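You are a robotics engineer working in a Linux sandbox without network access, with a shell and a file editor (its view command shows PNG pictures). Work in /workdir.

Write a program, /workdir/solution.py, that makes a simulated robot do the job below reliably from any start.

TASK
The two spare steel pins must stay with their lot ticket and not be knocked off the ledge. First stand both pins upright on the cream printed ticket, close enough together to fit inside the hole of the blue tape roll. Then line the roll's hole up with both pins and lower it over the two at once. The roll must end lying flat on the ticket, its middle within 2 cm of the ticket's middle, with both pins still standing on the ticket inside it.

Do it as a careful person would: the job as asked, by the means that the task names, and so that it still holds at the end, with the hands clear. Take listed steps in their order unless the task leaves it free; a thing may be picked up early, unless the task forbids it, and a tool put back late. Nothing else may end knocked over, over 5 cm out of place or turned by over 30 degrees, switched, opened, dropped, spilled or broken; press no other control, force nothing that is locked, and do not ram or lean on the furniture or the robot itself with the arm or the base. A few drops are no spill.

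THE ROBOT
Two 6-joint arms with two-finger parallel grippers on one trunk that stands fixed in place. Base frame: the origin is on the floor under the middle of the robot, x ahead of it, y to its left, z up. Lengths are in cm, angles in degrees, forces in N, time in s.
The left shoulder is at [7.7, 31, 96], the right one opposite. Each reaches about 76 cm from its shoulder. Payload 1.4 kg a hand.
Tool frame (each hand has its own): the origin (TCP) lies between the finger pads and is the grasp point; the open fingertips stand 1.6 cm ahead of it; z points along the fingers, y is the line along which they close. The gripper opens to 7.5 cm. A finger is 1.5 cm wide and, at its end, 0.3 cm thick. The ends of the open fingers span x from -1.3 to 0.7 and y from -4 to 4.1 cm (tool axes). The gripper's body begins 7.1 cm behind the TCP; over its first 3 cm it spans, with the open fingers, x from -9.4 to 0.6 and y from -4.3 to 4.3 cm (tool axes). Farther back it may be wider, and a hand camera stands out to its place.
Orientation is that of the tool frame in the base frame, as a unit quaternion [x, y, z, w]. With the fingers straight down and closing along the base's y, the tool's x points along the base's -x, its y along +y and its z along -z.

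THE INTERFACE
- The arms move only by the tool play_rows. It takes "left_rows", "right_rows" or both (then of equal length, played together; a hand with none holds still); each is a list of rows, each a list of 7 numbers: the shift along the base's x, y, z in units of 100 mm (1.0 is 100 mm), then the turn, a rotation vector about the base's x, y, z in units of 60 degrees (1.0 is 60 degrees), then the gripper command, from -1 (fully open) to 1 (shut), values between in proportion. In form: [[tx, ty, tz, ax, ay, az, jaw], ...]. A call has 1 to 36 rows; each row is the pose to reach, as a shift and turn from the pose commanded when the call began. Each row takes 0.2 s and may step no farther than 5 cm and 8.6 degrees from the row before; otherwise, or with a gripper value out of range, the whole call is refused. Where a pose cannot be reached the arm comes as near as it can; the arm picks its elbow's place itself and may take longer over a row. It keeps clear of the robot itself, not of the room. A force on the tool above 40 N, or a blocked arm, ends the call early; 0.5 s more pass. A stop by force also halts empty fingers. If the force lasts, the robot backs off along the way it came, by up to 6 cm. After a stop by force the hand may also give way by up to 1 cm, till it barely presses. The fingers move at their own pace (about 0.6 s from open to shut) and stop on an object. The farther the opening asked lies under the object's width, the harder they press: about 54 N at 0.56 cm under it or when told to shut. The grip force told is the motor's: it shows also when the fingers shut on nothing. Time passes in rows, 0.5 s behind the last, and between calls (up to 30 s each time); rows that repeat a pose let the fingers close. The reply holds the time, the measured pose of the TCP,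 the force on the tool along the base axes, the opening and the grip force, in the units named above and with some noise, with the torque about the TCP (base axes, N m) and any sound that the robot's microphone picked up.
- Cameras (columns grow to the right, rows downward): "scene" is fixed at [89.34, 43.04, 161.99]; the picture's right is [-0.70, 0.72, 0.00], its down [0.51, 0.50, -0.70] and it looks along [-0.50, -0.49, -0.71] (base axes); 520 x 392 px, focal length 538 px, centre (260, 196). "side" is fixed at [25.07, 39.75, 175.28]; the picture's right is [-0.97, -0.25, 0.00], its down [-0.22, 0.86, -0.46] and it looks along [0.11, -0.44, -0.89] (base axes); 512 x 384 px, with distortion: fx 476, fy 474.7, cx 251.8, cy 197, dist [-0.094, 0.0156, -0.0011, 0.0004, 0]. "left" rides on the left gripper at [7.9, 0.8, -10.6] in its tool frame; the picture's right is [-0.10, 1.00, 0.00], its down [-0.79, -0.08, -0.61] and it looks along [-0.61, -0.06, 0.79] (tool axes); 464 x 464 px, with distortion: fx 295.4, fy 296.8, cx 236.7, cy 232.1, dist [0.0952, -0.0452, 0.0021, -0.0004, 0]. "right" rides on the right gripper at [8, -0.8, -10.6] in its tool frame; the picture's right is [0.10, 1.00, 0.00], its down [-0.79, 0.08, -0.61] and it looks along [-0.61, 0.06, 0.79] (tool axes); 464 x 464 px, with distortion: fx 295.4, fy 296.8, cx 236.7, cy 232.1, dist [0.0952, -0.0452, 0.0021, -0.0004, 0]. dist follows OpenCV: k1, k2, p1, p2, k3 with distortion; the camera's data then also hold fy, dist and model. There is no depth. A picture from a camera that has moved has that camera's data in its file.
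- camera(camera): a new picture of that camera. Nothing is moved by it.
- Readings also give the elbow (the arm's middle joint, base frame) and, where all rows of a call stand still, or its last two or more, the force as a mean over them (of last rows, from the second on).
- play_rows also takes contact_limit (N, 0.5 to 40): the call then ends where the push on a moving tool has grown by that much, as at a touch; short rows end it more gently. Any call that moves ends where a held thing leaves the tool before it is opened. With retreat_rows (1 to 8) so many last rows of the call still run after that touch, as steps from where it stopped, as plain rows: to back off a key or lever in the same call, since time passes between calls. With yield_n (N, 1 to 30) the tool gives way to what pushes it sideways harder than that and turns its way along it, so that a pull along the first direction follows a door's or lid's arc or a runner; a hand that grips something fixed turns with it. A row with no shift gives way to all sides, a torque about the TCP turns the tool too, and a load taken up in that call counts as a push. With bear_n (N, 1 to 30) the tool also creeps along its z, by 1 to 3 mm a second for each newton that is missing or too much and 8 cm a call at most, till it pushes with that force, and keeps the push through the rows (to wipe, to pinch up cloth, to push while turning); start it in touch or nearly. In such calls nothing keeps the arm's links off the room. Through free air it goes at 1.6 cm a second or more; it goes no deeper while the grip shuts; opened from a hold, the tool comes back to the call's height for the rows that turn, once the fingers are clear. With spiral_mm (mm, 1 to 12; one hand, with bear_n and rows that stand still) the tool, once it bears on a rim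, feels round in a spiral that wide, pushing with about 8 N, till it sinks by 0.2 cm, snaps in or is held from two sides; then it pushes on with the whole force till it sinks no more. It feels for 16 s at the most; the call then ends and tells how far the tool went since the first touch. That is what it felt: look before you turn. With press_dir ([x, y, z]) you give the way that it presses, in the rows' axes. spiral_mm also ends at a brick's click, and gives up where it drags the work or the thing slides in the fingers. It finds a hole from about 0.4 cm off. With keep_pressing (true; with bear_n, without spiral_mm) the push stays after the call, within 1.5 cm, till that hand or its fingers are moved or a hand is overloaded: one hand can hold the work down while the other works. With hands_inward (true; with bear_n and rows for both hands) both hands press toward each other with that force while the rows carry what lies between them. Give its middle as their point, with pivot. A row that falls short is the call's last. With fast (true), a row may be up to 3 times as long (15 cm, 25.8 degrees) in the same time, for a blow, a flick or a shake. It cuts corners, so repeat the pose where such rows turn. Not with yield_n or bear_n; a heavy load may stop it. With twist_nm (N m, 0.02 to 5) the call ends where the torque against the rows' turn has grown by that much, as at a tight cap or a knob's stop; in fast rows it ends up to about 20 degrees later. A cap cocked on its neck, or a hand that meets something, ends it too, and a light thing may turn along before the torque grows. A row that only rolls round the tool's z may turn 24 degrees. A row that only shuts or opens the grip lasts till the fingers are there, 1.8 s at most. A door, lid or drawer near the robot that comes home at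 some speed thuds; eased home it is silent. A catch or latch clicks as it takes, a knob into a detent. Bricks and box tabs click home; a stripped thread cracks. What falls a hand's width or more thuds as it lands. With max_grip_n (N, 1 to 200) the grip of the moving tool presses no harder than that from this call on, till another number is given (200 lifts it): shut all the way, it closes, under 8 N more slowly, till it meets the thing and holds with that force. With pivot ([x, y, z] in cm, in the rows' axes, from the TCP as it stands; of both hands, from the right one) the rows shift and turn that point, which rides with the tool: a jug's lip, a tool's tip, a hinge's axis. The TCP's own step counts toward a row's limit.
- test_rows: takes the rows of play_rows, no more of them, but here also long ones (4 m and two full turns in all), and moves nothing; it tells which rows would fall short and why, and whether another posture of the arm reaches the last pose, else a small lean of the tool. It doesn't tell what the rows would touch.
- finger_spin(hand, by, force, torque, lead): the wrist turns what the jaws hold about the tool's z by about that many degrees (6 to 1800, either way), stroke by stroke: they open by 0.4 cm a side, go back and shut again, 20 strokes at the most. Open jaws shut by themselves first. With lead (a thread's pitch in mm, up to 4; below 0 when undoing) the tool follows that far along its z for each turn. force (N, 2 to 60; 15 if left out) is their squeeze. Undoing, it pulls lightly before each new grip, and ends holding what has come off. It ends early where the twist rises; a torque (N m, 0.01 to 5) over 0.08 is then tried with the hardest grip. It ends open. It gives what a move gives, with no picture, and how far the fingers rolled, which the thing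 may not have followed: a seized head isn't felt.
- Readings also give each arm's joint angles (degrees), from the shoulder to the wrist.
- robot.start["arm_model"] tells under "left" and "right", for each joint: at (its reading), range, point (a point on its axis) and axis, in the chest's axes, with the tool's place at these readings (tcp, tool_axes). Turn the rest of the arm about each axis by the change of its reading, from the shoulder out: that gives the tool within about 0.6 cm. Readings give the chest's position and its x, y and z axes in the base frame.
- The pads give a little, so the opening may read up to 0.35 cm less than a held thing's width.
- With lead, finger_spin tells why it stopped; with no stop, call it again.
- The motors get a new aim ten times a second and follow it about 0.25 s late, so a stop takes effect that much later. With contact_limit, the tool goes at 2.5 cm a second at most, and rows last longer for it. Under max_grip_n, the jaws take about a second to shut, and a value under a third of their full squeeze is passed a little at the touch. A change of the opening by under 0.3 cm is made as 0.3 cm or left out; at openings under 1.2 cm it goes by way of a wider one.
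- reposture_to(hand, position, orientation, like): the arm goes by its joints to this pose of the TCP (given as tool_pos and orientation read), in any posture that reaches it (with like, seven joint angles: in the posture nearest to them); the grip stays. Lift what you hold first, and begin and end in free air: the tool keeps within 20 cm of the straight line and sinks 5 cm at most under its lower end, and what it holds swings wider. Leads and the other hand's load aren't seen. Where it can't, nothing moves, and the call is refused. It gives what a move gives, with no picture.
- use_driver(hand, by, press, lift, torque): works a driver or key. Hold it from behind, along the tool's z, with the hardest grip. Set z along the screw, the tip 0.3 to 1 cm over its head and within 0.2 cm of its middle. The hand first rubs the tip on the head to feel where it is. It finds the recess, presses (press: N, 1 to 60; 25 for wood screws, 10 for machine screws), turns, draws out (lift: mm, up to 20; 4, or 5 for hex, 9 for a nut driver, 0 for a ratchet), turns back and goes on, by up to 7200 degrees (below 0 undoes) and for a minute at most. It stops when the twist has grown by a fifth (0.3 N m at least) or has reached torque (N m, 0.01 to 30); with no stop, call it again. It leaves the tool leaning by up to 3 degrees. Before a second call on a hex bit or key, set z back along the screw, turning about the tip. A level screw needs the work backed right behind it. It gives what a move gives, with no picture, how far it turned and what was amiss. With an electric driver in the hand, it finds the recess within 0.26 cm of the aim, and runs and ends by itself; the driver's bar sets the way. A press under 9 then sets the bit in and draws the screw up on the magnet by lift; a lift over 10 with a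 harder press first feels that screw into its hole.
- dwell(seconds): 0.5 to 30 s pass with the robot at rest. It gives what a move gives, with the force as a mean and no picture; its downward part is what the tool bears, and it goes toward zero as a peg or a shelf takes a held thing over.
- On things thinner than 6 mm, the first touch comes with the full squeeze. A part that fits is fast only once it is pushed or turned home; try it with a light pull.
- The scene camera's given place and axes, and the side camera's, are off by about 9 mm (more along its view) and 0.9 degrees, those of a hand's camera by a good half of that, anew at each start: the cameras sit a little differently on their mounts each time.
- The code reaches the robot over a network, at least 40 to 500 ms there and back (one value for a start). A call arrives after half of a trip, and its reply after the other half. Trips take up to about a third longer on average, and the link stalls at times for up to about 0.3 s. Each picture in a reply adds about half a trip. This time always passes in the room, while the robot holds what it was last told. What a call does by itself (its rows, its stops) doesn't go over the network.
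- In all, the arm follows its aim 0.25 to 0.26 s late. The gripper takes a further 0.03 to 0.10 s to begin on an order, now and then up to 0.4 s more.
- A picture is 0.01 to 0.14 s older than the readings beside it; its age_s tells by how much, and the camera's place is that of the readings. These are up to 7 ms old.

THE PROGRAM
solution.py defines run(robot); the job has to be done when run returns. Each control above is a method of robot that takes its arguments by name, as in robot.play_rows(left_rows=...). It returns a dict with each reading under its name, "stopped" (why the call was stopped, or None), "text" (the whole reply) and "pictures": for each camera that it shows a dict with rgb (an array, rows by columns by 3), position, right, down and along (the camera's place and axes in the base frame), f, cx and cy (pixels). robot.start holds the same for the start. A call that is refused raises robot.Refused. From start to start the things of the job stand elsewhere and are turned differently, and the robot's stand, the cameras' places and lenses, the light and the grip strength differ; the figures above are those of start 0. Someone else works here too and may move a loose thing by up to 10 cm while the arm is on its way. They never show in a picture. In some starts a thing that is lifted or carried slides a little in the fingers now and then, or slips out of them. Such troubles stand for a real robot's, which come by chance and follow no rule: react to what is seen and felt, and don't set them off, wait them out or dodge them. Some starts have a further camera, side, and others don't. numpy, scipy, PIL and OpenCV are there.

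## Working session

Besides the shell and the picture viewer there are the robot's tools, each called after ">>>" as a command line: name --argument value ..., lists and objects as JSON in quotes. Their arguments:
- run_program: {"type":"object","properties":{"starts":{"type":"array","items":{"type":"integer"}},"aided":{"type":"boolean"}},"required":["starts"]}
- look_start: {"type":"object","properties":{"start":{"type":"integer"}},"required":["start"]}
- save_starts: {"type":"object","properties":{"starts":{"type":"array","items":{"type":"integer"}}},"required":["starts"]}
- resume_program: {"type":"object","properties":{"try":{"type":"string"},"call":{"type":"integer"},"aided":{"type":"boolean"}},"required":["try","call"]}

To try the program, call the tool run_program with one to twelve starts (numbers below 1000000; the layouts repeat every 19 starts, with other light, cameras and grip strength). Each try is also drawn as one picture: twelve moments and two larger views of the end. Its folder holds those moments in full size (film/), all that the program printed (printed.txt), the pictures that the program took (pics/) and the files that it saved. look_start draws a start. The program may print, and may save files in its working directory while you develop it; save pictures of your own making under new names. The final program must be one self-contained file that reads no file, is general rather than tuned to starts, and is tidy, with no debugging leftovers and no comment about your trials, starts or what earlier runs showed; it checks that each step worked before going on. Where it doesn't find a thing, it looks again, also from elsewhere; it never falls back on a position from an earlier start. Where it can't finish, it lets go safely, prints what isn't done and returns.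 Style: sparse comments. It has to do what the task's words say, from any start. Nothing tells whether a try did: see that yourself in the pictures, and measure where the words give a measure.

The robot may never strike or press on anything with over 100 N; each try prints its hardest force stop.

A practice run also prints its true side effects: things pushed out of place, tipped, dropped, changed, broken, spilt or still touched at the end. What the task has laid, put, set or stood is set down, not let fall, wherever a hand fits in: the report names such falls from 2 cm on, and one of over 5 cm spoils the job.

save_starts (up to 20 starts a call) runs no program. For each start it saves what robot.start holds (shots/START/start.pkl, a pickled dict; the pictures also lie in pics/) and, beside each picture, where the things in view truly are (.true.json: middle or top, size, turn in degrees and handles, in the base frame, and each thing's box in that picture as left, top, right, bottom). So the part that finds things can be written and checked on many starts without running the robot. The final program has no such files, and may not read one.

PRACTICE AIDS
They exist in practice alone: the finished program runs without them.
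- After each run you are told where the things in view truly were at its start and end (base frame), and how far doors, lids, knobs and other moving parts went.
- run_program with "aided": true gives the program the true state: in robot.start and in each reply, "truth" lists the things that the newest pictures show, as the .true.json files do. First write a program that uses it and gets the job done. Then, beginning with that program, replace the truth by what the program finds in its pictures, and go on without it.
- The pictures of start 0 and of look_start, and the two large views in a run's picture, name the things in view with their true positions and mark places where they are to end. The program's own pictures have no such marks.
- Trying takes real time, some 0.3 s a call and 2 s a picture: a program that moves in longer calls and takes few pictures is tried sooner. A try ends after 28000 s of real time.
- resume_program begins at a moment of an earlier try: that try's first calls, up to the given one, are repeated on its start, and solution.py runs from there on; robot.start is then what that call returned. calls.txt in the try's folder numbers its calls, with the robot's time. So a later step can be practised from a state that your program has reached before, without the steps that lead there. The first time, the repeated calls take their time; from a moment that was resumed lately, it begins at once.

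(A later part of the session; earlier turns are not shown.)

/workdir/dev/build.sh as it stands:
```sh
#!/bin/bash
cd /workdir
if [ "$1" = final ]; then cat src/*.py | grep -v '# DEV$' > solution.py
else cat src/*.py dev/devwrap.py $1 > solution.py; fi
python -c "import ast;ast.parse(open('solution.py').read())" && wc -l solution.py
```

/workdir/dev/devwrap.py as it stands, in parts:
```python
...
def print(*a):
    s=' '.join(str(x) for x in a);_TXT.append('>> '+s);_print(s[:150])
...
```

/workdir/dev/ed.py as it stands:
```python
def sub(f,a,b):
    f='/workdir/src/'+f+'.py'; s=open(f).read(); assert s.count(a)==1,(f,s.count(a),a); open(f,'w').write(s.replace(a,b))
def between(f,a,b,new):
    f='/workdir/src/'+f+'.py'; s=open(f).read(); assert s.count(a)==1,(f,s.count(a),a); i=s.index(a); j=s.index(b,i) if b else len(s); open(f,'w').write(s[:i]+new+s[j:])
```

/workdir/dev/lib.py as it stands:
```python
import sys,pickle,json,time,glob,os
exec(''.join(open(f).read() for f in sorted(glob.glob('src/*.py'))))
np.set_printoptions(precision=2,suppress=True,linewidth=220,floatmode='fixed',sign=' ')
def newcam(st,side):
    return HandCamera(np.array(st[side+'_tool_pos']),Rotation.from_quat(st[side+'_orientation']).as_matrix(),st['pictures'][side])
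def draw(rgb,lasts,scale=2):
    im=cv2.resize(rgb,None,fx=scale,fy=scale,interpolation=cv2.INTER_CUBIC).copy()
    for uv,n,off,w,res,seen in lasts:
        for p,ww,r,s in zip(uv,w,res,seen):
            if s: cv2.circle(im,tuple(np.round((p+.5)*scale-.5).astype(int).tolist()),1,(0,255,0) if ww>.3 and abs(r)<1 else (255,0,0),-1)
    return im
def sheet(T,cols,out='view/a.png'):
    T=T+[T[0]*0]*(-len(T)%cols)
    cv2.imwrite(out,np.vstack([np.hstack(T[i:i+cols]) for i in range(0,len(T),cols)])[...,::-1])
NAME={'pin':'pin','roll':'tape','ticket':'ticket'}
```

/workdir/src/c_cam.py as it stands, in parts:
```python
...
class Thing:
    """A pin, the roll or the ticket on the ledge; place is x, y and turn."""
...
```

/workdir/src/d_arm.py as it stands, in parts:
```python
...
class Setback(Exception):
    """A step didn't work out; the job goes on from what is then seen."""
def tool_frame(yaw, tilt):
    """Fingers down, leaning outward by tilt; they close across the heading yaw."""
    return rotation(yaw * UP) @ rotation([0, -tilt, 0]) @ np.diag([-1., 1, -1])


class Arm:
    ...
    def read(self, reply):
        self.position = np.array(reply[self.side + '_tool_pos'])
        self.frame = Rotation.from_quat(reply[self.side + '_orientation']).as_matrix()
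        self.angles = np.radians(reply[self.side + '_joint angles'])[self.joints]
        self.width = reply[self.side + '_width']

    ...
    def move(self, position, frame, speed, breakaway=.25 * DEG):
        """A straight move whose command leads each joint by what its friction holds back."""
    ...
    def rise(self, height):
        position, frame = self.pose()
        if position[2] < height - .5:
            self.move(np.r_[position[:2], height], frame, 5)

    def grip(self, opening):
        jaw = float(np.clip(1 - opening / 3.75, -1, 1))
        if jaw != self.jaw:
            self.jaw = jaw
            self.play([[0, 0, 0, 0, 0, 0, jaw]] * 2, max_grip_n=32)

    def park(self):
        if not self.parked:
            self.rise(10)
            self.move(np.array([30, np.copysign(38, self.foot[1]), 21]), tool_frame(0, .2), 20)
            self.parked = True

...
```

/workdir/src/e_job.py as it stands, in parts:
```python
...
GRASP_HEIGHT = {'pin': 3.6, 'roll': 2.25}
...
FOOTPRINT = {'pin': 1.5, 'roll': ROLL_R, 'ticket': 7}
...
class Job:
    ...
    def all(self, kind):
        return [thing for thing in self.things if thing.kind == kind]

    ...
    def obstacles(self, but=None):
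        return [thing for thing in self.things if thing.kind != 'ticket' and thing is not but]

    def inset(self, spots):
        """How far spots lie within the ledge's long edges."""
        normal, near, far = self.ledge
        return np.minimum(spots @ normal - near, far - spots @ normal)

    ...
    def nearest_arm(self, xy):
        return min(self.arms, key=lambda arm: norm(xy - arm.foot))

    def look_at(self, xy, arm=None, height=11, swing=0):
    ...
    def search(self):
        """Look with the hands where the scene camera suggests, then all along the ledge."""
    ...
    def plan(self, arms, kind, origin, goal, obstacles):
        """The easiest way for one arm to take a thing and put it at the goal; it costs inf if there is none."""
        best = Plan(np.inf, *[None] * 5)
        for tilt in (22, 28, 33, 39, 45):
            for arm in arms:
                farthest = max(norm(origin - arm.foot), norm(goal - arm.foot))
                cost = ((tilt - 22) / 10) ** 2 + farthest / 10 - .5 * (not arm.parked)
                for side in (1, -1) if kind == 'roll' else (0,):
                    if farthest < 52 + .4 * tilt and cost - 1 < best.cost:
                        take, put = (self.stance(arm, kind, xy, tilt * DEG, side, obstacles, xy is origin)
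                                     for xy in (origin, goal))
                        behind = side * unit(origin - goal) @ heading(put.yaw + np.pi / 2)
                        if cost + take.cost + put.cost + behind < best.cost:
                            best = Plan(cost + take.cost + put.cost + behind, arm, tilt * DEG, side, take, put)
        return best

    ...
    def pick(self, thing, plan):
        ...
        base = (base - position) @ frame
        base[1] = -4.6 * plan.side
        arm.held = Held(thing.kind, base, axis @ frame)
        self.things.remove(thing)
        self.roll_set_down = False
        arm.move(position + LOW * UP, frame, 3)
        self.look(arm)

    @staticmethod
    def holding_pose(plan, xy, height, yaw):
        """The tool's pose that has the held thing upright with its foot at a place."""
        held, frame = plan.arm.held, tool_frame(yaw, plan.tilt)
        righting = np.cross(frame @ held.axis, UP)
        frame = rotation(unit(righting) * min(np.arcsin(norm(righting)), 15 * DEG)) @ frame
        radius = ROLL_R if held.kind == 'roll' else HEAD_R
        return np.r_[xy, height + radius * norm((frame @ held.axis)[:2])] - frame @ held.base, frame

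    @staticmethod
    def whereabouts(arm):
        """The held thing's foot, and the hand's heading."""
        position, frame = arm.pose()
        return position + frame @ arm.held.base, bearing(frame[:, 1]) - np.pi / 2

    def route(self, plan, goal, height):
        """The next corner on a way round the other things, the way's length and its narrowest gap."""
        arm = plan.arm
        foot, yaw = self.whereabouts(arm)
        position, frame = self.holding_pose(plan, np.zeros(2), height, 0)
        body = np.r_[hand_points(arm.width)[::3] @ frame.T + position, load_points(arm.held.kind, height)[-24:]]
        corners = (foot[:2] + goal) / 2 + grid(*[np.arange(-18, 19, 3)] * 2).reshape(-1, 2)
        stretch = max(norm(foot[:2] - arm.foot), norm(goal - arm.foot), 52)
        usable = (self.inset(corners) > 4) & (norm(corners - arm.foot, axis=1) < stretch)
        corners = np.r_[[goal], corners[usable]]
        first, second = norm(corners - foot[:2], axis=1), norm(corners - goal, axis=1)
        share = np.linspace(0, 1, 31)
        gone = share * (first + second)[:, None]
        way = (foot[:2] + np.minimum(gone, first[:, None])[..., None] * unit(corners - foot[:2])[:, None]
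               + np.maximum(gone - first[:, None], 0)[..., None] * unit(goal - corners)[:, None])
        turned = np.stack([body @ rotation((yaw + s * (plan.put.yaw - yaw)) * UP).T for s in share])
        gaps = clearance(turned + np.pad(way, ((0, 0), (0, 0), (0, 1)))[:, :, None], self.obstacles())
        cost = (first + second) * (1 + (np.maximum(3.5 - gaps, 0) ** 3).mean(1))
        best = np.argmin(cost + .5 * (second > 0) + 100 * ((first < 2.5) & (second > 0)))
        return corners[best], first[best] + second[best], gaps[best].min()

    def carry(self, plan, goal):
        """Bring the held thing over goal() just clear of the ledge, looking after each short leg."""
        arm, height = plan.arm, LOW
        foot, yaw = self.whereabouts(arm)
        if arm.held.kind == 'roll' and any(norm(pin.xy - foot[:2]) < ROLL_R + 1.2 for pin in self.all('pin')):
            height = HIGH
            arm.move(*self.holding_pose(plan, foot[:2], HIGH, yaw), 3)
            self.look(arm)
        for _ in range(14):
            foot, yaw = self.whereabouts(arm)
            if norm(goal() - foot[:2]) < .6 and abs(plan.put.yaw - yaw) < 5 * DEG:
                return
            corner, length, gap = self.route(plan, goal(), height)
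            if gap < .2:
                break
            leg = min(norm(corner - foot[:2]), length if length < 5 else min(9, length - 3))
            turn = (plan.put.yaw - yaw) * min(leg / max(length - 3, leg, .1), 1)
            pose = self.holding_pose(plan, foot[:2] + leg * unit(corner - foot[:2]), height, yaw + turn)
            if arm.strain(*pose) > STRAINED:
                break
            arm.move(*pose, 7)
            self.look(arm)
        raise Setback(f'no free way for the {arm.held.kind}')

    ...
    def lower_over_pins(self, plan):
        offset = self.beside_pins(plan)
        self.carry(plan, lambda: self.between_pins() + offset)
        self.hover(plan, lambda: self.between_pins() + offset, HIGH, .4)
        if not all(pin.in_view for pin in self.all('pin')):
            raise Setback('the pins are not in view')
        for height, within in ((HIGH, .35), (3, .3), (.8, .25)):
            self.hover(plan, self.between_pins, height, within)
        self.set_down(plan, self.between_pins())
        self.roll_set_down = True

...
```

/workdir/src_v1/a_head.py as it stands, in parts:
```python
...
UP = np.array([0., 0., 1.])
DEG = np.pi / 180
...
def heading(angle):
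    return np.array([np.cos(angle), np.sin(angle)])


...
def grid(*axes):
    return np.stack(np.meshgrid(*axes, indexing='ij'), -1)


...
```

>>> run_program --starts '[19,20,21,23,25,27,29,30,31,35,36,37]'

```text
start 19: the program ran to its end; ended at 186 s after 100 calls; force stops 0; side effects: none; picture: runs/011_start19/film.png
truly, at the start (base frame, cm): spare jack pin middle [43.1, 14.2, 77.7], turned 0.0 degrees; lot ticket middle [48.2, 2.7, 75.5], turned 26.0 degrees; spare jack pin middle [45.5, -11.9, 77.7], turned 63.0 degrees; masking tape middle [60.9, -18.9, 76.7], turned 70.0 degrees
truly, at the end (base frame, cm): spare jack pin middle [49.2, 4.6, 77.8], turned -19.0 degrees; lot ticket middle [48.3, 2.6, 75.5], turned 26.0 degrees; spare jack pin middle [47.6, 1.5, 77.8], turned 94.0 degrees; masking tape middle [48.3, 3.1, 76.8], turned 116.0 degrees
pin [42.98 14.19] by left tilt 22 side 0 take -23/4.4 put -31/4.4 spot None
Setback: stopped in row 6 (left hand): the held thing left the tool; the commanded pose is now the measured one
pin [ 45.52 -11.50] by right tilt 22 side 0 take 25/4.4 put 53/4.4 spot None
roll [ 61.23 -18.70] by right tilt 28 side 1 take 12/4.6 put 53/3.6 spot None
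Done.
cpu 40

start 20: the program ran to its end; ended at 263 s after 145 calls; force stops 0; side effects: none; picture: runs/011_start20/film.png
truly, at the start (base frame, cm): spare jack pin middle [41.1, 31.1, 77.7], turned 89.0 degrees; lot ticket middle [52.9, 25.7, 75.5], turned -165.0 degrees; spare jack pin middle [49.1, -3.9, 77.7], turned -19.0 degrees; masking tape middle [57.3, -19.9, 76.7], turned -48.0 degrees
truly, at the end (base frame, cm): spare jack pin middle [54.7, 25.5, 77.8], turned 82.0 degrees; lot ticket middle [52.9, 25.7, 75.5], turned -165.0 degrees; spare jack pin middle [52.0, 25.9, 77.8], turned 16.0 degrees; masking tape middle [53.3, 25.7, 76.8], turned 9.0 degrees
pin [41.13 31.01] by left tilt 22 side 0 take 2/4.4 put -5/4.4 spot None
pin [49.23 -3.90] by left tilt 28 side 0 take -38/4.4 put -5/4.4 spot None
roll [ 57.49 -19.49] by right tilt 22 side 1 take 12/4.6 put 38/4.6 spot [45.  0.]
roll [45.22 -0.79] by left tilt 22 side 1 take -38/4.6 put -5/3.6 spot None
Done.
cpu 58

start 21: the program ran to its end; ended at 234 s after 120 calls; force stops 0; side effects: none; picture: runs/011_start21/film.png
truly, at the start (base frame, cm): spare jack pin middle [50.8, 10.9, 77.7], turned -91.0 degrees; lot ticket middle [58.1, -4.1, 75.5], turned 53.0 degrees; spare jack pin middle [46.5, -19.3, 77.7], turned -131.0 degrees; masking tape middle [40.2, -29.5, 76.7], turned 93.0 degrees
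truly, at the end (base frame, cm): spare jack pin middle [59.5, -3.3, 77.8], turned -106.0 degrees; lot ticket middle [58.1, -4.1, 75.5], turned 53.0 degrees; spare jack pin middle [57.1, -4.5, 77.8], turned -122.0 degrees; masking tape middle [58.3, -3.9, 76.8], turned 115.0 degrees
pin [50.71 11.71] by right tilt 39 side 0 take 43/4.4 put 27/4.4 spot None
pin [ 46.79 -19.11] by right tilt 28 side 0 take 15/4.4 put 26/4.4 spot None
roll [ 40.45 -29.54] by right tilt 33 side 1 take 1/4.6 put 27/3.6 spot None
Done.
cpu 47

start 23: the program ran to its end; ended at 225 s after 117 calls; force stops 0; side effects: none; picture: runs/011_start23/film.png
truly, at the start (base frame, cm): spare jack pin middle [41.5, 5.3, 77.7], turned -169.0 degrees; lot ticket middle [53.5, 10.9, 75.5], turned 20.0 degrees; spare jack pin middle [38.0, -16.6, 77.7], turned 112.0 degrees; masking tape middle [56.2, -10.3, 76.7], turned -80.0 degrees
truly, at the end (base frame, cm): spare jack pin middle [54.2, 12.2, 77.8], turned -154.0 degrees; lot ticket middle [53.5, 10.9, 75.5], turned 20.0 degrees; spare jack pin middle [52.8, 9.6, 77.8], turned 144.0 degrees; masking tape middle [53.5, 11.2, 76.8], turned -71.0 degrees
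pin [41.20  4.46] by left tilt 22 side 0 take -36/4.4 put -21/4.4 spot None
pin [ 37.14 -17.80] by left tilt 28 side 0 take -57/4.4 put -24/2.0 spot None
roll [ 56.42 -10.72] by right tilt 45 side 1 take 21/4.6 put 40/3.6 spot None
Done.
cpu 57

start 25: the program ran to its end; ended at 212 s after 113 calls; force stops 0; side effects: none; picture: runs/011_start25/film.png
truly, at the start (base frame, cm): spare jack pin middle [48.9, 27.4, 77.7], turned 23.0 degrees; lot ticket middle [52.5, 13.5, 75.5], turned -141.0 degrees; spare jack pin middle [40.4, -8.9, 77.7], turned 89.0 degrees; masking tape middle [51.2, -13.3, 76.7], turned -119.0 degrees
truly, at the end (base frame, cm): spare jack pin middle [53.8, 12.9, 77.8], turned 6.0 degrees; lot ticket middle [52.5, 13.5, 75.5], turned -141.0 degrees; spare jack pin middle [51.2, 14.1, 77.8], turned 120.0 degrees; masking tape middle [52.6, 13.4, 76.8], turned -95.0 degrees
pin [49.26 27.04] by left tilt 22 side 0 take -4/4.4 put -21/4.4 spot None
pin [ 39.69 -11.09] by left tilt 22 side 0 take -51/4.4 put -20/4.4 spot None
roll [ 50.47 -15.24] by left tilt 39 side 1 take -45/4.6 put -21/3.6 spot None
Done.
cpu 51

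start 27: the program ran to its end; ended at 192 s after 103 calls; force stops 0; side effects: none; picture: runs/011_start27/film.png
truly, at the start (base frame, cm): spare jack pin middle [38.4, 8.4, 77.7], turned -40.0 degrees; lot ticket middle [50.0, 13.0, 75.5], turned -82.0 degrees; spare jack pin middle [48.8, -10.3, 77.7], turned -113.0 degrees; masking tape middle [39.7, -21.7, 76.7], turned 153.0 degrees
truly, at the end (base frame, cm): spare jack pin middle [51.6, 12.4, 77.8], turned -30.0 degrees; lot ticket middle [50.0, 13.0, 75.5], turned -82.0 degrees; spare jack pin middle [48.8, 13.5, 77.8], turned -91.0 degrees; masking tape middle [50.1, 13.0, 76.8], turned 170.0 degrees
pin [38.08  8.11] by left tilt 22 side 0 take -34/4.4 put -21/4.4 spot None
pin [ 48.82 -10.78] by left tilt 33 side 0 take -44/4.4 put -21/4.4 spot None
roll [ 39.36 -22.12] by left tilt 39 side 1 take -42/4.6 put -21/3.6 spot None
Done.
cpu 44

start 29: the program ran to its end; ended at 219 s after 120 calls; force stops 0; side effects: none; picture: runs/011_start29/film.png
truly, at the start (base frame, cm): spare jack pin middle [55.5, 14.7, 77.7], turned -128.0 degrees; lot ticket middle [55.3, 2.4, 75.5], turned 5.0 degrees; spare jack pin middle [42.4, -17.1, 77.7], turned -175.0 degrees; masking tape middle [61.6, -14.7, 76.7], turned -37.0 degrees
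truly, at the end (base frame, cm): spare jack pin middle [56.4, 3.4, 77.8], turned -138.0 degrees; lot ticket middle [55.3, 2.4, 75.5], turned 5.0 degrees; spare jack pin middle [54.2, 1.5, 77.8], turned -161.0 degrees; masking tape middle [55.3, 2.4, 76.8], turned -22.0 degrees
pin [55.54 13.74] by left tilt 28 side 0 take -18/4.4 put -29/4.4 spot None
pin [ 42.46 -16.78] by right tilt 28 side 0 take 20/4.4 put 32/4.4 spot None
roll [ 61.95 -14.91] by right tilt 33 side 1 take 15/4.6 put 33/3.6 spot None
Done.
cpu 48

start 30: the program ran to its end; ended at 227 s after 128 calls; force stops 0; side effects: none; picture: runs/011_start30/film.png
truly, at the start (base frame, cm): spare jack pin middle [41.5, 15.0, 77.7], turned 144.0 degrees; lot ticket middle [50.9, 13.1, 75.5], turned -61.0 degrees; spare jack pin middle [52.5, 0.0, 77.7], turned -154.0 degrees; masking tape middle [45.5, -16.8, 76.7], turned -170.0 degrees
truly, at the end (base frame, cm): spare jack pin middle [49.5, 16.6, 77.8], turned 148.0 degrees; lot ticket middle [48.1, 17.3, 75.5], turned -62.0 degrees; spare jack pin middle [46.8, 18.0, 77.8], turned -136.0 degrees; masking tape middle [48.2, 17.0, 76.8], turned -171.0 degrees
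pin [41.44 15.36] by left tilt 22 side 0 take -22/4.4 put -19/4.4 spot None
pin [52.70  0.21] by left tilt 28 side 0 take -33/4.4 put -16/4.4 spot None
roll [ 45.69 -16.45] by left tilt 39 side 1 take -34/4.6 put -31/3.6 spot None
Done.
cpu 48

start 31: the program ran to its end; ended at 246 s after 138 calls; force stops 0; side effects: none; picture: runs/011_start31/film.png
truly, at the start (base frame, cm): spare jack pin middle [41.2, 15.8, 77.7], turned -170.0 degrees; lot ticket middle [55.1, 17.3, 75.5], turned 143.0 degrees; spare jack pin middle [39.2, -19.1, 77.7], turned -127.0 degrees; masking tape middle [57.1, -19.1, 76.7], turned 9.0 degrees
truly, at the end (base frame, cm): spare jack pin middle [56.7, 17.0, 77.8], turned -163.0 degrees; lot ticket middle [55.1, 17.3, 75.5], turned 143.0 degrees; spare jack pin middle [53.9, 17.7, 77.8], turned -87.0 degrees; masking tape middle [55.4, 17.3, 76.8], turned 54.0 degrees
pin [41.27 16.20] by left tilt 28 side 0 take -21/4.4 put -14/4.4 spot None
pin [ 39.75 -18.35] by left tilt 39 side 0 take -55/4.4 put -14/4.4 spot None
roll [ 57.28 -18.95] by right tilt 22 side 1 take 12/4.6 put 37/4.6 spot [46.5  0. ]
roll [46.58  0.83] by left tilt 22 side 1 take -36/4.6 put -14/3.0 spot None
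Done.
cpu 54

start 35: the program ran to its end; ended at 281 s after 133 calls; force stops 0; side effects: none; picture: runs/011_start35/film.png
truly, at the start (base frame, cm): spare jack pin middle [50.6, 37.5, 77.7], turned -68.0 degrees; lot ticket middle [54.6, 28.4, 75.5], turned 73.0 degrees; spare jack pin middle [40.3, 1.6, 77.7], turned -43.0 degrees; masking tape middle [56.0, -14.7, 76.7], turned -72.0 degrees
truly, at the end (base frame, cm): spare jack pin middle [56.1, 28.2, 77.8], turned -82.0 degrees; lot ticket middle [54.6, 28.4, 75.5], turned 73.0 degrees; spare jack pin middle [52.9, 28.6, 77.8], turned -14.0 degrees; masking tape middle [54.4, 28.3, 76.8], turned -33.0 degrees; right-foot black outsole middle [51.0, -70.7, 75.9], turned 0.0 degrees
pin [50.65 37.56] by left tilt 22 side 0 take 10/4.4 put -2/4.4 spot None
pin [40.37  1.54] by left tilt 22 side 0 take -40/4.4 put -2/4.4 spot None
roll [ 56.07 -14.73] by right tilt 22 side 1 take 17/4.6 put 37/4.6 spot [46.5  0. ]
roll [46.49  0.12] by left tilt 22 side 1 take -36/4.6 put -17/3.6 spot None
Done.
cpu 56

start 36: the program ran to its end; ended at 254 s after 123 calls; force stops 0; side effects: none; picture: runs/011_start36/film.png
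truly, at the start (base frame, cm): spare jack pin middle [44.6, 16.4, 77.7], turned 4.0 degrees; lot ticket middle [60.3, 13.4, 75.5], turned 74.0 degrees; spare jack pin middle [39.9, 2.7, 77.7], turned -130.0 degrees; masking tape middle [53.9, -7.2, 76.7], turned 175.0 degrees
truly, at the end (base frame, cm): spare jack pin middle [61.8, 12.9, 77.8], turned 6.0 degrees; lot ticket middle [60.3, 13.4, 75.5], turned 74.0 degrees; spare jack pin middle [59.2, 13.8, 77.8], turned -109.0 degrees; masking tape middle [60.4, 13.4, 76.8], turned -172.0 degrees
pin [44.81 16.34] by left tilt 33 side 0 take -19/4.4 put -17/4.4 spot None
pin [40.06  2.45] by left tilt 28 side 0 take -39/4.4 put -18/4.4 spot None
roll [54.07 -7.63] by left tilt 39 side 1 take -38/4.6 put -17/3.6 spot None
Done.
cpu 48

start 37: the program ran to its end; ended at 214 s after 107 calls; force stops 0; side effects: none; picture: runs/011_start37/film.png
truly, at the start (base frame, cm): spare jack pin middle [34.7, 13.8, 77.7], turned -178.0 degrees; lot ticket middle [48.6, 17.6, 75.5], turned 38.0 degrees; spare jack pin middle [34.3, 1.1, 77.7], turned -146.0 degrees; masking tape middle [46.3, -14.8, 76.7], turned 174.0 degrees
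truly, at the end (base frame, cm): spare jack pin middle [50.1, 17.2, 77.8], turned -165.0 degrees; lot ticket middle [48.6, 17.6, 75.5], turned 38.0 degrees; spare jack pin middle [47.2, 18.0, 77.8], turned -117.0 degrees; masking tape middle [48.6, 17.5, 76.8], turned -174.0 degrees
pin [34.61 14.14] by left tilt 22 side 0 take -29/4.4 put -15/4.4 spot None
pin [34.27  1.68] by left tilt 22 side 0 take -45/4.4 put -16/4.4 spot None
roll [ 46.53 -14.20] by left tilt 33 side 1 take -32/4.6 put -16/3.6 spot None
Done.
cpu 44
```

```bash
cd /workdir && grep -B9 -A8 'Setback' runs/011_start19/trace.txt | cut -c1-200; echo; grep -v '^     call' runs/011_start30/trace.txt | head -24 | cut -c1-200
```

```text
     call 21 l n3 [42.87 14.20 79.24] f[-0.70  0.70  1.70] w4.49 
     call 22 l n3 [42.58 14.29 79.19] f[-2.70  1.50  1.30] w4.49 
     call 23 l n3 [42.72 14.24 79.20] f[-1.30  0.90  1.70] w4.49 
     call 24 l n2 [42.76 14.24 79.06] f[-2.20  2.00  0.50] w0.90 
     call 25 l n6 [42.44 14.37 80.51] f[-1.90  0.80 -3.60] w0.90 
#8 l step/pick        tcp[42.47 14.31  5.00] st[75.52  2.09 -0.43] held[42.83 14.20  1.45] lean0.2 q0.88 t[48.52  2.47]q1.00/0.72
     call 27 l n11 [47.23  6.86 80.56] f[-3.30  3.20  0.80] w0.88 
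#9 l stand_on_ticket/carry tcp[47.30  6.80  4.93] st[75.65  1.86 -0.50] held[47.53  6.71  0.10] lean1.3 q0.91 t[48.31  2.43]q1.00/0.82
     call 29 l n6 [49.40  3.46 82.06] f[-2.10  1.50 -0.70] w0.00 stopped in row 6 (left hand): the held thing left the tool; the commanded pose is now the measured one
>> Setback: stopped in row 6 (left hand): the held thing left the tool; the commanded pose is now the measured one
     call 30 l n3 [49.31  3.60 82.46] f[-2.90  0.80 -2.70] w0.00 
     call 31 l n6 [49.34  3.51 85.82] f[ 0.90 -0.50 -2.00] w0.00 
     call 32 l n17 [29.90 38.03 96.80] f[-0.50 -1.30 -2.00] w0.00 
     call 33 r n13 [ 43.83 -12.29  86.23] f[-4.30 -3.50 -0.10] w7.50 
#10 r step/look_at     tcp[ 43.87 -12.27  10.54] st[75.68  0.16  0.78] t[47.55  3.14]q0.87/0.60 r[ 61.10 -17.47]q0.99/0.54 p[ 45.52 -11.50]q0.81/1.00 p[48.26  5.15]q0.84/0.90
>> pin [ 45.52 -11.50] by right tilt 22 side 0 take 25/4.4 put 53/4.4 spot None
     call 35 r n2 [ 43.81 -12.21  86.08] f[-1.30 -1.10 -0.50] w4.54 
     call 36 r n5 [ 45.03 -11.70  82.74] f[ 3.70  1.80 -0.80] w4.54 

#1 l search/look_at   tcp[47.54 13.94 11.08] st[75.51  1.93 -1.33] t[50.86 13.22]q1.00/1.00
#2 r search/look_at   tcp[ 42.35 -17.39  11.02] st[75.44  0.39  0.66] r[ 45.61 -16.41]q0.99/1.00
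#3 l search/look_at   tcp[48.00  2.14 11.05] st[75.52  2.47 -2.30] t[50.11 13.36]q1.00/0.39 r[ 46.64 -16.81]q1.00/0.72 p[52.48  0.41]q0.87/1.00
#4 l search/look_at   tcp[38.00 16.10 10.87] st[75.66  2.13 -2.03] t[51.01 14.15]q1.00/0.84 p[53.51  1.34]q0.98/0.93 p[41.44 15.36]q0.88/1.00
>> pin [41.44 15.36] by left tilt 22 side 0 take -22/4.4 put -19/4.4 spot None
#5 l step/pick        tcp[40.97 15.45  7.33] st[75.56  2.98 -2.27] t[51.03 13.83]q1.00/0.91 p[41.45 15.18]q0.90/1.00
#6 l step/pick        tcp[40.95 15.51  3.53] st[75.44  3.16 -2.16] t[48.01 17.89]q0.90/0.87 p[41.43 15.18]q0.96/1.00
#7 l step/pick        tcp[41.07 15.26  5.35] st[75.51  3.10 -2.03] held[41.43 15.10  1.53] lean0.4 q0.96 t[47.98 17.77]q0.99/0.77
#8 l stand_on_ticket/carry tcp[46.13 16.64  5.28] st[75.49  3.00 -2.03] held[46.48 16.54  1.48] lean0.2 q0.93 t[48.15 17.57]q1.00/0.88
#9 l stand_on_ticket/carry tcp[49.09 17.10  5.22] st[75.54  3.03 -1.95] held[49.40 17.00  1.40] lean0.5 q0.92 t[48.18 17.39]q0.98/0.71 p[53.61  0.46]q0.91/1.00
#10 l stand_on_ticket/hover tcp[49.13 17.00  4.39] st[75.55  2.99 -1.90] held[49.44 16.89  0.57] lean0.4 q0.89 t[48.16 17.31]q1.00/0.73
#11 l stand_on_ticket/hover tcp[48.92 17.00  4.35] st[75.58  2.95 -1.81] held[49.23 16.90  0.52] lean0.7 q0.85 t[48.15 17.20]q1.00/0.75
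#12 l stand_on_ticket/hover tcp[49.37 16.70  4.93] st[75.56  3.01 -1.85] held[49.77 16.58  1.11] lean0.5 q0.87 t[48.10 17.20]q1.00/0.68 p[53.44  0.26]q0.91/1.00
#13 l check_ticket/look_at tcp[46.06 16.75 11.00] st[75.65  2.34 -1.31] t[48.18 17.70]q0.98/1.00 p[53.80  0.92]q0.96/0.82 p[49.61 17.12]q0.79/1.00
#14 l step/look_at     tcp[49.20  3.69 11.30] st[75.40  3.00 -2.55] r[ 46.66 -16.98]q0.99/0.56 p[52.70  0.21]q0.86/1.00
>> pin [52.70  0.21] by left tilt 28 side 0 take -33/4.4 put -16/4.4 spot None
#15 l step/pick        tcp[52.14  0.56  7.04] st[75.51  2.99 -2.89] r[ 46.39 -17.11]q0.98/0.37 p[52.49  0.08]q0.86/1.00
#16 l step/pick        tcp[51.70  0.51  3.58] st[75.53  3.10 -2.75] p[52.40  0.11]q0.89/1.00
#17 l step/pick        tcp[51.60  0.50  4.87] st[75.51  3.12 -2.72] held[52.35 -0.01  1.86] lean0.4 q0.90 r[ 46.47 -17.18]q0.98/0.39
#18 l stand_on_ticket/carry tcp[47.48  8.67  4.34] st[75.55  3.15 -2.31] held[48.27  8.29  1.30] lean1.1 q0.96 t[47.70 17.55]q0.95/0.45 p[49.11 16.93]q0.88/0.56
#19 l stand_on_ticket/carry tcp[41.41 15.52  4.57] st[75.54  3.46 -2.16] held[42.28 15.26  1.38] lean0.5 q0.93 t[48.00 17.82]q0.94/0.71 p[49.35 17.23]q0.89/1.00
#20 l stand_on_ticket/carry tcp[43.34 19.67  4.72] st[75.46  3.44 -1.98] held[44.17 19.44  1.53] lean0.2 q0.91 t[48.30 17.69]q1.00/0.82
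#21 l stand_on_ticket/carry tcp[46.04 18.55  4.62] st[75.47  3.38 -1.77] held[46.88 18.30  1.43] lean0.2 q0.86 t[48.23 17.33]q1.00/0.86
#22 l stand_on_ticket/hover tcp[45.85 18.19  3.89] st[75.44  3.42 -1.78] held[46.68 17.96  0.53] lean0.7 q0.81 t[48.21 17.43]q1.00/0.85
```

View /workdir/runs/011_start23/film.png

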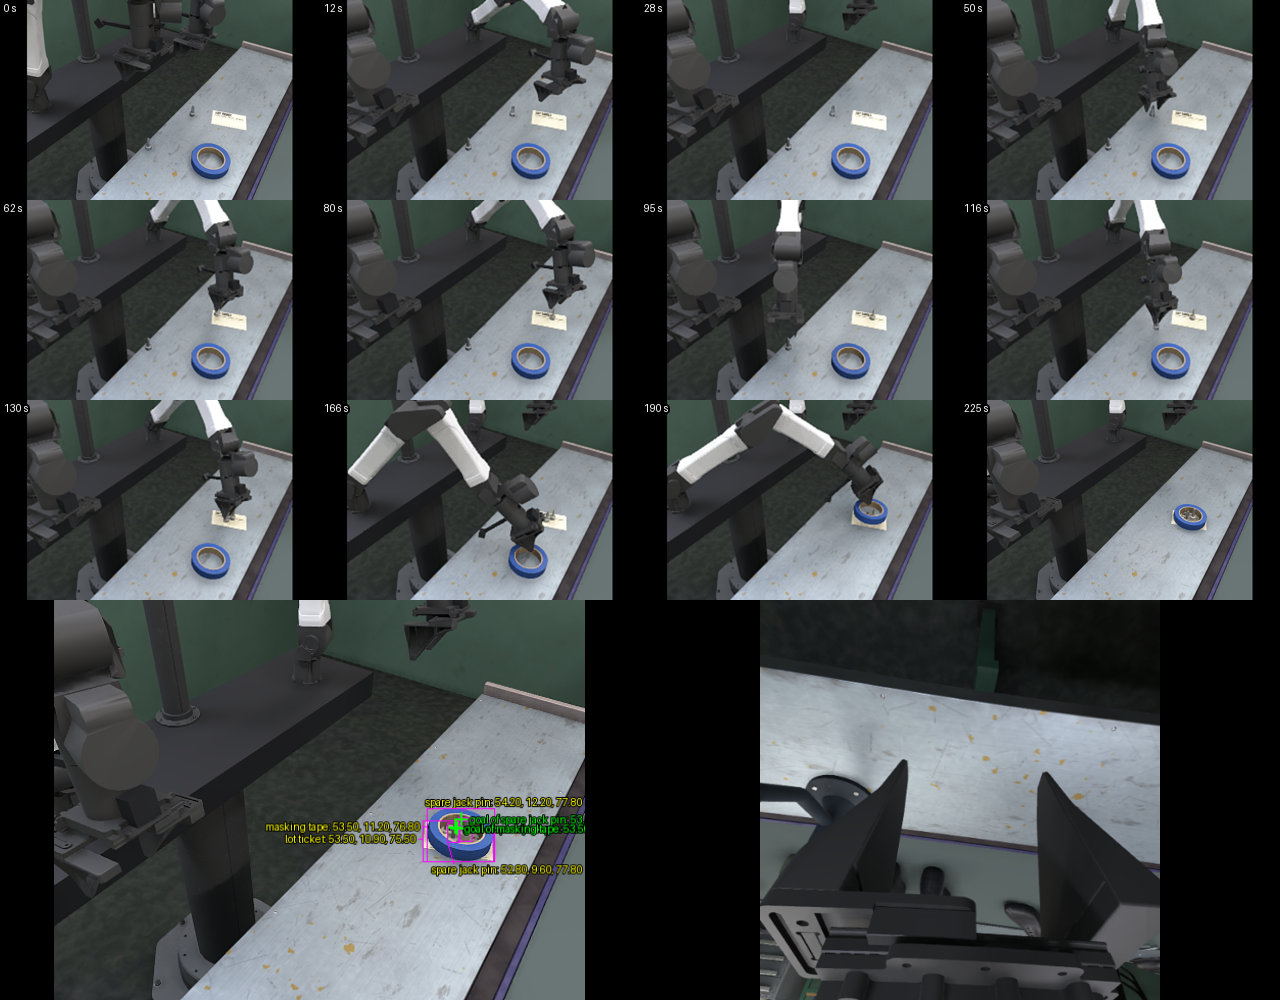

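```bash
cd /workdir && python - <<'EOF'
exec(open('dev/ed.py').read())
sub('e_job',"cost = ((tilt - 22) / 10) ** 2","cost = ((tilt - 22) / 9) ** 2")
sub('e_job','''            corner, length, gap = self.route(''','''            self.check_grip(arm)
            corner, length, gap = self.route(''')
sub('e_job','''            raise Setback('the pins are not in view')
''','''            raise Setback('the pins are not in view')
        self.check_grip(plan.arm)
''')
sub('e_job','''    def route(self''','''    @staticmethod
    def check_grip(arm):
        held = arm.held
        if -held.base @ held.axis > GRASP_HEIGHT[held.kind] + .9:
            raise Setback(f'the {held.kind} is sliding out of the fingers')

    def route(self''')
EOF
cat > dev/x_topple.py <<'EOF'


def topple(job, pin, spot, swing, sign):
    arm = job.nearest_arm(pin.xy)
    job.look_at(pin.xy, arm)
    plan = job.plan([arm], 'pin', pin.xy, spot, job.obstacles(pin))
    job.pick(pin, plan)
    job.carry(plan, lambda: spot)
    yaw = plan.put.yaw + swing
    frame = tool_frame(yaw, plan.tilt - 50 * DEG)
    base = np.r_[spot, .95]
    arm.move(base + UP - frame @ arm.held.base, frame, 6)
    arm.move(base - frame @ arm.held.base, frame, 3)
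    arm.held = None
    arm.grip(3)
    arm.rise(9)
    return arm


def _run(robot):
    job = Job(robot)
    job.search()
    rng = np.random.default_rng(int(abs(robot.start['left_tool_pos'][0]) * 1000))
    for pin in list(job.all('pin')):
        spots = grid(np.arange(34, 50, 1.), np.arange(-36, 37, 1.)).reshape(-1, 2)
        room = np.minimum(job.inset(spots), np.min([norm(spots - t.xy, axis=1) - FOOTPRINT[t.kind] for t in job.things if t is not pin], 0))
        foot = job.nearest_arm(pin.xy).foot
        spot = spots[np.argmin(np.maximum(8 - room, 0) * 3 + np.maximum(norm(spots - foot, axis=1) - 38, 0) + .1 * norm(spots - pin.xy, axis=1))]
        arm = topple(job, pin, spot, rng.choice([-1, 1]) * rng.uniform(50, 80) * DEG, 1)
        for h, sw, d in ((11, 0, 0), (15, .7, 6), (8, -.8, 0), (7, .9, 0)):
            job.look_at(spot + d * heading(rng.uniform(0, 6.3)), arm, h, sw)
        job.things.append(Thing('pin', [*spot, 0]))
    for arm in job.arms:
        arm.park()
    robot.camera(camera='scene')
EOF
dev/build.sh dev/x_topple.py
```

```text
1319 solution.py
```

>>> run_program --starts '[0,1,5,8,9,14]' --aided true

```text
start 0: the program ran to its end; ended at 191 s after 74 calls; force stops 0; side effects: spare pin tipped; spare pin tipped; picture: runs/012_start0/film.png
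truly, at the start (base frame, cm): spare jack pin middle [43.1, 14.2, 77.7], turned 0.0 degrees; lot ticket middle [48.2, 2.7, 75.5], turned 26.0 degrees; spare jack pin middle [45.5, -11.9, 77.7], turned 63.0 degrees; masking tape middle [60.9, -18.9, 76.7], turned 70.0 degrees
truly, at the end (base frame, cm): spare jack pin middle [51.7, 28.6, 76.3], turned -165.0 degrees; lot ticket middle [48.2, 2.7, 75.5], turned 26.0 degrees; spare jack pin middle [50.4, -29.9, 76.3], turned 26.0 degrees; masking tape middle [60.9, -18.9, 76.7], turned 70.0 degrees
cpu 30

start 1: the program ran to its end; ended at 177 s after 79 calls; force stops 0; side effects: spare pin tipped; spare pin tipped; picture: runs/012_start1/film.png
truly, at the start (base frame, cm): spare jack pin middle [41.1, 31.1, 77.7], turned 89.0 degrees; lot ticket middle [52.9, 25.7, 75.5], turned -165.0 degrees; spare jack pin middle [49.1, -3.9, 77.7], turned -19.0 degrees; masking tape middle [57.3, -19.9, 76.7], turned -48.0 degrees
truly, at the end (base frame, cm): spare jack pin middle [44.6, 32.6, 76.3], turned 28.0 degrees; lot ticket middle [58.8, 24.8, 75.5], turned -165.0 degrees; spare jack pin middle [45.2, -25.4, 76.3], turned -162.0 degrees; masking tape middle [57.3, -19.9, 76.7], turned -48.0 degrees
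cpu 31

start 5: the program ran to its end; ended at 184 s after 81 calls; force stops 0; side effects: spare pin tipped; spare pin tipped; picture: runs/012_start5/film.png
truly, at the start (base frame, cm): spare jack pin middle [37.8, 11.7, 77.7], turned -114.0 degrees; lot ticket middle [57.5, 9.8, 75.5], turned 71.0 degrees; spare jack pin middle [38.9, -13.9, 77.7], turned -110.0 degrees; masking tape middle [51.2, -27.0, 76.7], turned -147.0 degrees
truly, at the end (base frame, cm): spare jack pin middle [45.5, 29.3, 76.3], turned -22.0 degrees; lot ticket middle [57.5, 9.8, 75.5], turned 71.0 degrees; spare jack pin middle [45.9, -17.7, 76.3], turned -133.0 degrees; masking tape middle [51.2, -27.0, 76.7], turned -147.0 degrees
cpu 31

start 8: the program crashed; ended at 59 s after 29 calls; force stops 0; side effects: spare pin tipped; picture: runs/012_start8/film.png
truly, at the start (base frame, cm): spare jack pin middle [38.4, 8.4, 77.7], turned -40.0 degrees; lot ticket middle [50.0, 13.0, 75.5], turned -82.0 degrees; spare jack pin middle [48.8, -10.3, 77.7], turned -113.0 degrees; masking tape middle [39.7, -21.7, 76.7], turned 153.0 degrees
truly, at the end (base frame, cm): spare jack pin middle [38.4, 8.4, 77.7], turned -40.0 degrees; lot ticket middle [50.0, 13.0, 75.5], turned -82.0 degrees; spare jack pin middle [40.8, -8.7, 76.3], turned -103.0 degrees; masking tape middle [39.7, -21.7, 76.7], turned 153.0 degrees
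cpu 11
Traceback (most recent call last):
  File "solution.py", line 1280, in run
    _run(_Logged(robot))
    ~~~~^^^^^^^^^^^^^^^^
  File "solution.py", line 1313, in _run
    arm = topple(job, pin, spot, rng.choice([-1, 1]) * rng.uniform(50, 80) * DEG, 1)
  File "solution.py", line 1300, in topple
    arm.rise(9)
    ~~~~~~~~^^^
  File "solution.py", line 686, in rise
    self.move(np.r_[position[:2], height], frame, 5)
    ~~~~~~~~~^^^^^^^^^^^^^^^^^^^^^^^^^^^^^^^^^^^^^^^
  File "solution.py", line 676, in move
    raise Setback('the arm fell short of its aim')
<run_path>.Setback: the arm fell short of its aim

start 9: the program ran to its end; ended at 188 s after 85 calls; force stops 0; side effects: spare pin tipped; spare pin tipped; picture: runs/012_start9/film.png
truly, at the start (base frame, cm): spare jack pin middle [34.1, 10.9, 77.7], turned -48.0 degrees; lot ticket middle [51.0, 16.2, 75.5], turned 80.0 degrees; spare jack pin middle [38.0, 0.6, 77.7], turned -114.0 degrees; masking tape middle [46.1, -21.8, 76.7], turned -1.0 degrees
truly, at the end (base frame, cm): spare jack pin middle [44.2, 32.3, 76.3], turned 65.0 degrees; lot ticket middle [51.0, 16.2, 75.5], turned 80.0 degrees; spare jack pin middle [41.9, 29.5, 76.3], turned -47.0 degrees; masking tape middle [46.1, -21.8, 76.7], turned -1.0 degrees
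cpu 35

start 14: the program ran to its end; ended at 153 s after 74 calls; force stops 0; side effects: spare pin tipped; spare pin tipped; picture: runs/012_start14/film.png
truly, at the start (base frame, cm): spare jack pin middle [57.1, 16.9, 77.7], turned -60.0 degrees; lot ticket middle [41.8, 11.9, 75.5], turned -176.0 degrees; spare jack pin middle [38.6, -7.4, 77.7], turned -177.0 degrees; masking tape middle [46.0, -27.0, 76.7], turned 44.0 degrees
truly, at the end (base frame, cm): spare jack pin middle [45.3, 30.0, 76.3], turned -48.0 degrees; lot ticket middle [41.8, 11.9, 75.5], turned -176.0 degrees; spare jack pin middle [47.1, -15.3, 76.3], turned 37.0 degrees; masking tape middle [46.0, -27.0, 76.7], turned 44.0 degrees
cpu 29
```

```bash
cd /workdir && cat > /tmp/t.py <<'EOF'
exec(open('dev/lib.py').read())
T=[]
for s in (0,1,5,9,14):
    log=pickle.load(open(f'runs/012_start{s}/log.pkl','rb'));C=[r for n,k,r in log if n=='camera']
    ids=[i for i,r in enumerate(C) if r.get('tag','').endswith('_run/look_at')]
    print(s,ids,[ (t['centre'],t['tilt'],t['size'],t['yaw']) for t in C[-1]['truth'] if 'pin' in t['name']] if isinstance(C[-1]['truth'],list) else C[-1]['truth'])
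    for i in ids[:2]+ids[-2:]:
        T.append(list(C[i]['pictures'].values())[0]['rgb'][:330])
sheet(T,4)
EOF
python /tmp/t.py; tail -5 runs/012_start8/trace.txt
```

```text
0 [11, 12, 13, 14, 21, 22, 23, 24] [([51.7, 28.6, 76.3], 100, [2.0, 2.0, 4.5], -165.0), ([50.4, -29.9, 76.3], 100, [2.0, 2.0, 4.5], 26.0)]
1 [13, 14, 15, 16, 22, 23, 24, 25] [([44.6, 32.6, 76.3], 100, [2.0, 2.0, 4.5], 28.0), ([45.2, -25.4, 76.3], 100, [2.0, 2.0, 4.5], -162.0)]
5 [11, 12, 13, 14, 22, 23, 24, 25] [([45.5, 29.3, 76.3], 100, [2.0, 2.0, 4.5], -22.0), ([45.9, -17.7, 76.3], 100, [2.0, 2.0, 4.5], -133.0)]
9 [13, 14, 15, 16, 25, 26, 27, 28] [([44.2, 32.3, 76.3], 100, [2.0, 2.0, 4.5], 65.0), ([41.9, 29.5, 76.3], 100, [2.0, 2.0, 4.5], -47.0)]
14 [9, 10, 11, 12, 20, 21, 22, 23] [([45.3, 30.0, 76.3], 100, [2.0, 2.0, 4.5], -48.0), ([47.1, -15.3, 76.3], 100, [2.0, 2.0, 4.5], 37.0)]
#8 r topple/carry     tcp[37.44 -8.45  5.07] st[74.90  2.18 -2.64] held[38.04 -8.07  1.63] lean0.5 q0.76 p[36.98  7.57]q0.92/1.00
     call 26 r n20 [40.17 -8.65 79.86] f[1.10 0.60 1.10] w0.90 
     call 27 r n5 [40.01 -8.60 79.80] f[-1.60 -0.80  5.20] w0.90 
     call 28 r n2 [39.79 -8.73 78.66] f[ 0.70 -0.30  0.80] w3.00 
     call 29 r n9 [39.64 -8.81 79.02] f[ 2.10  0.60 -1.30] w3.00 
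```

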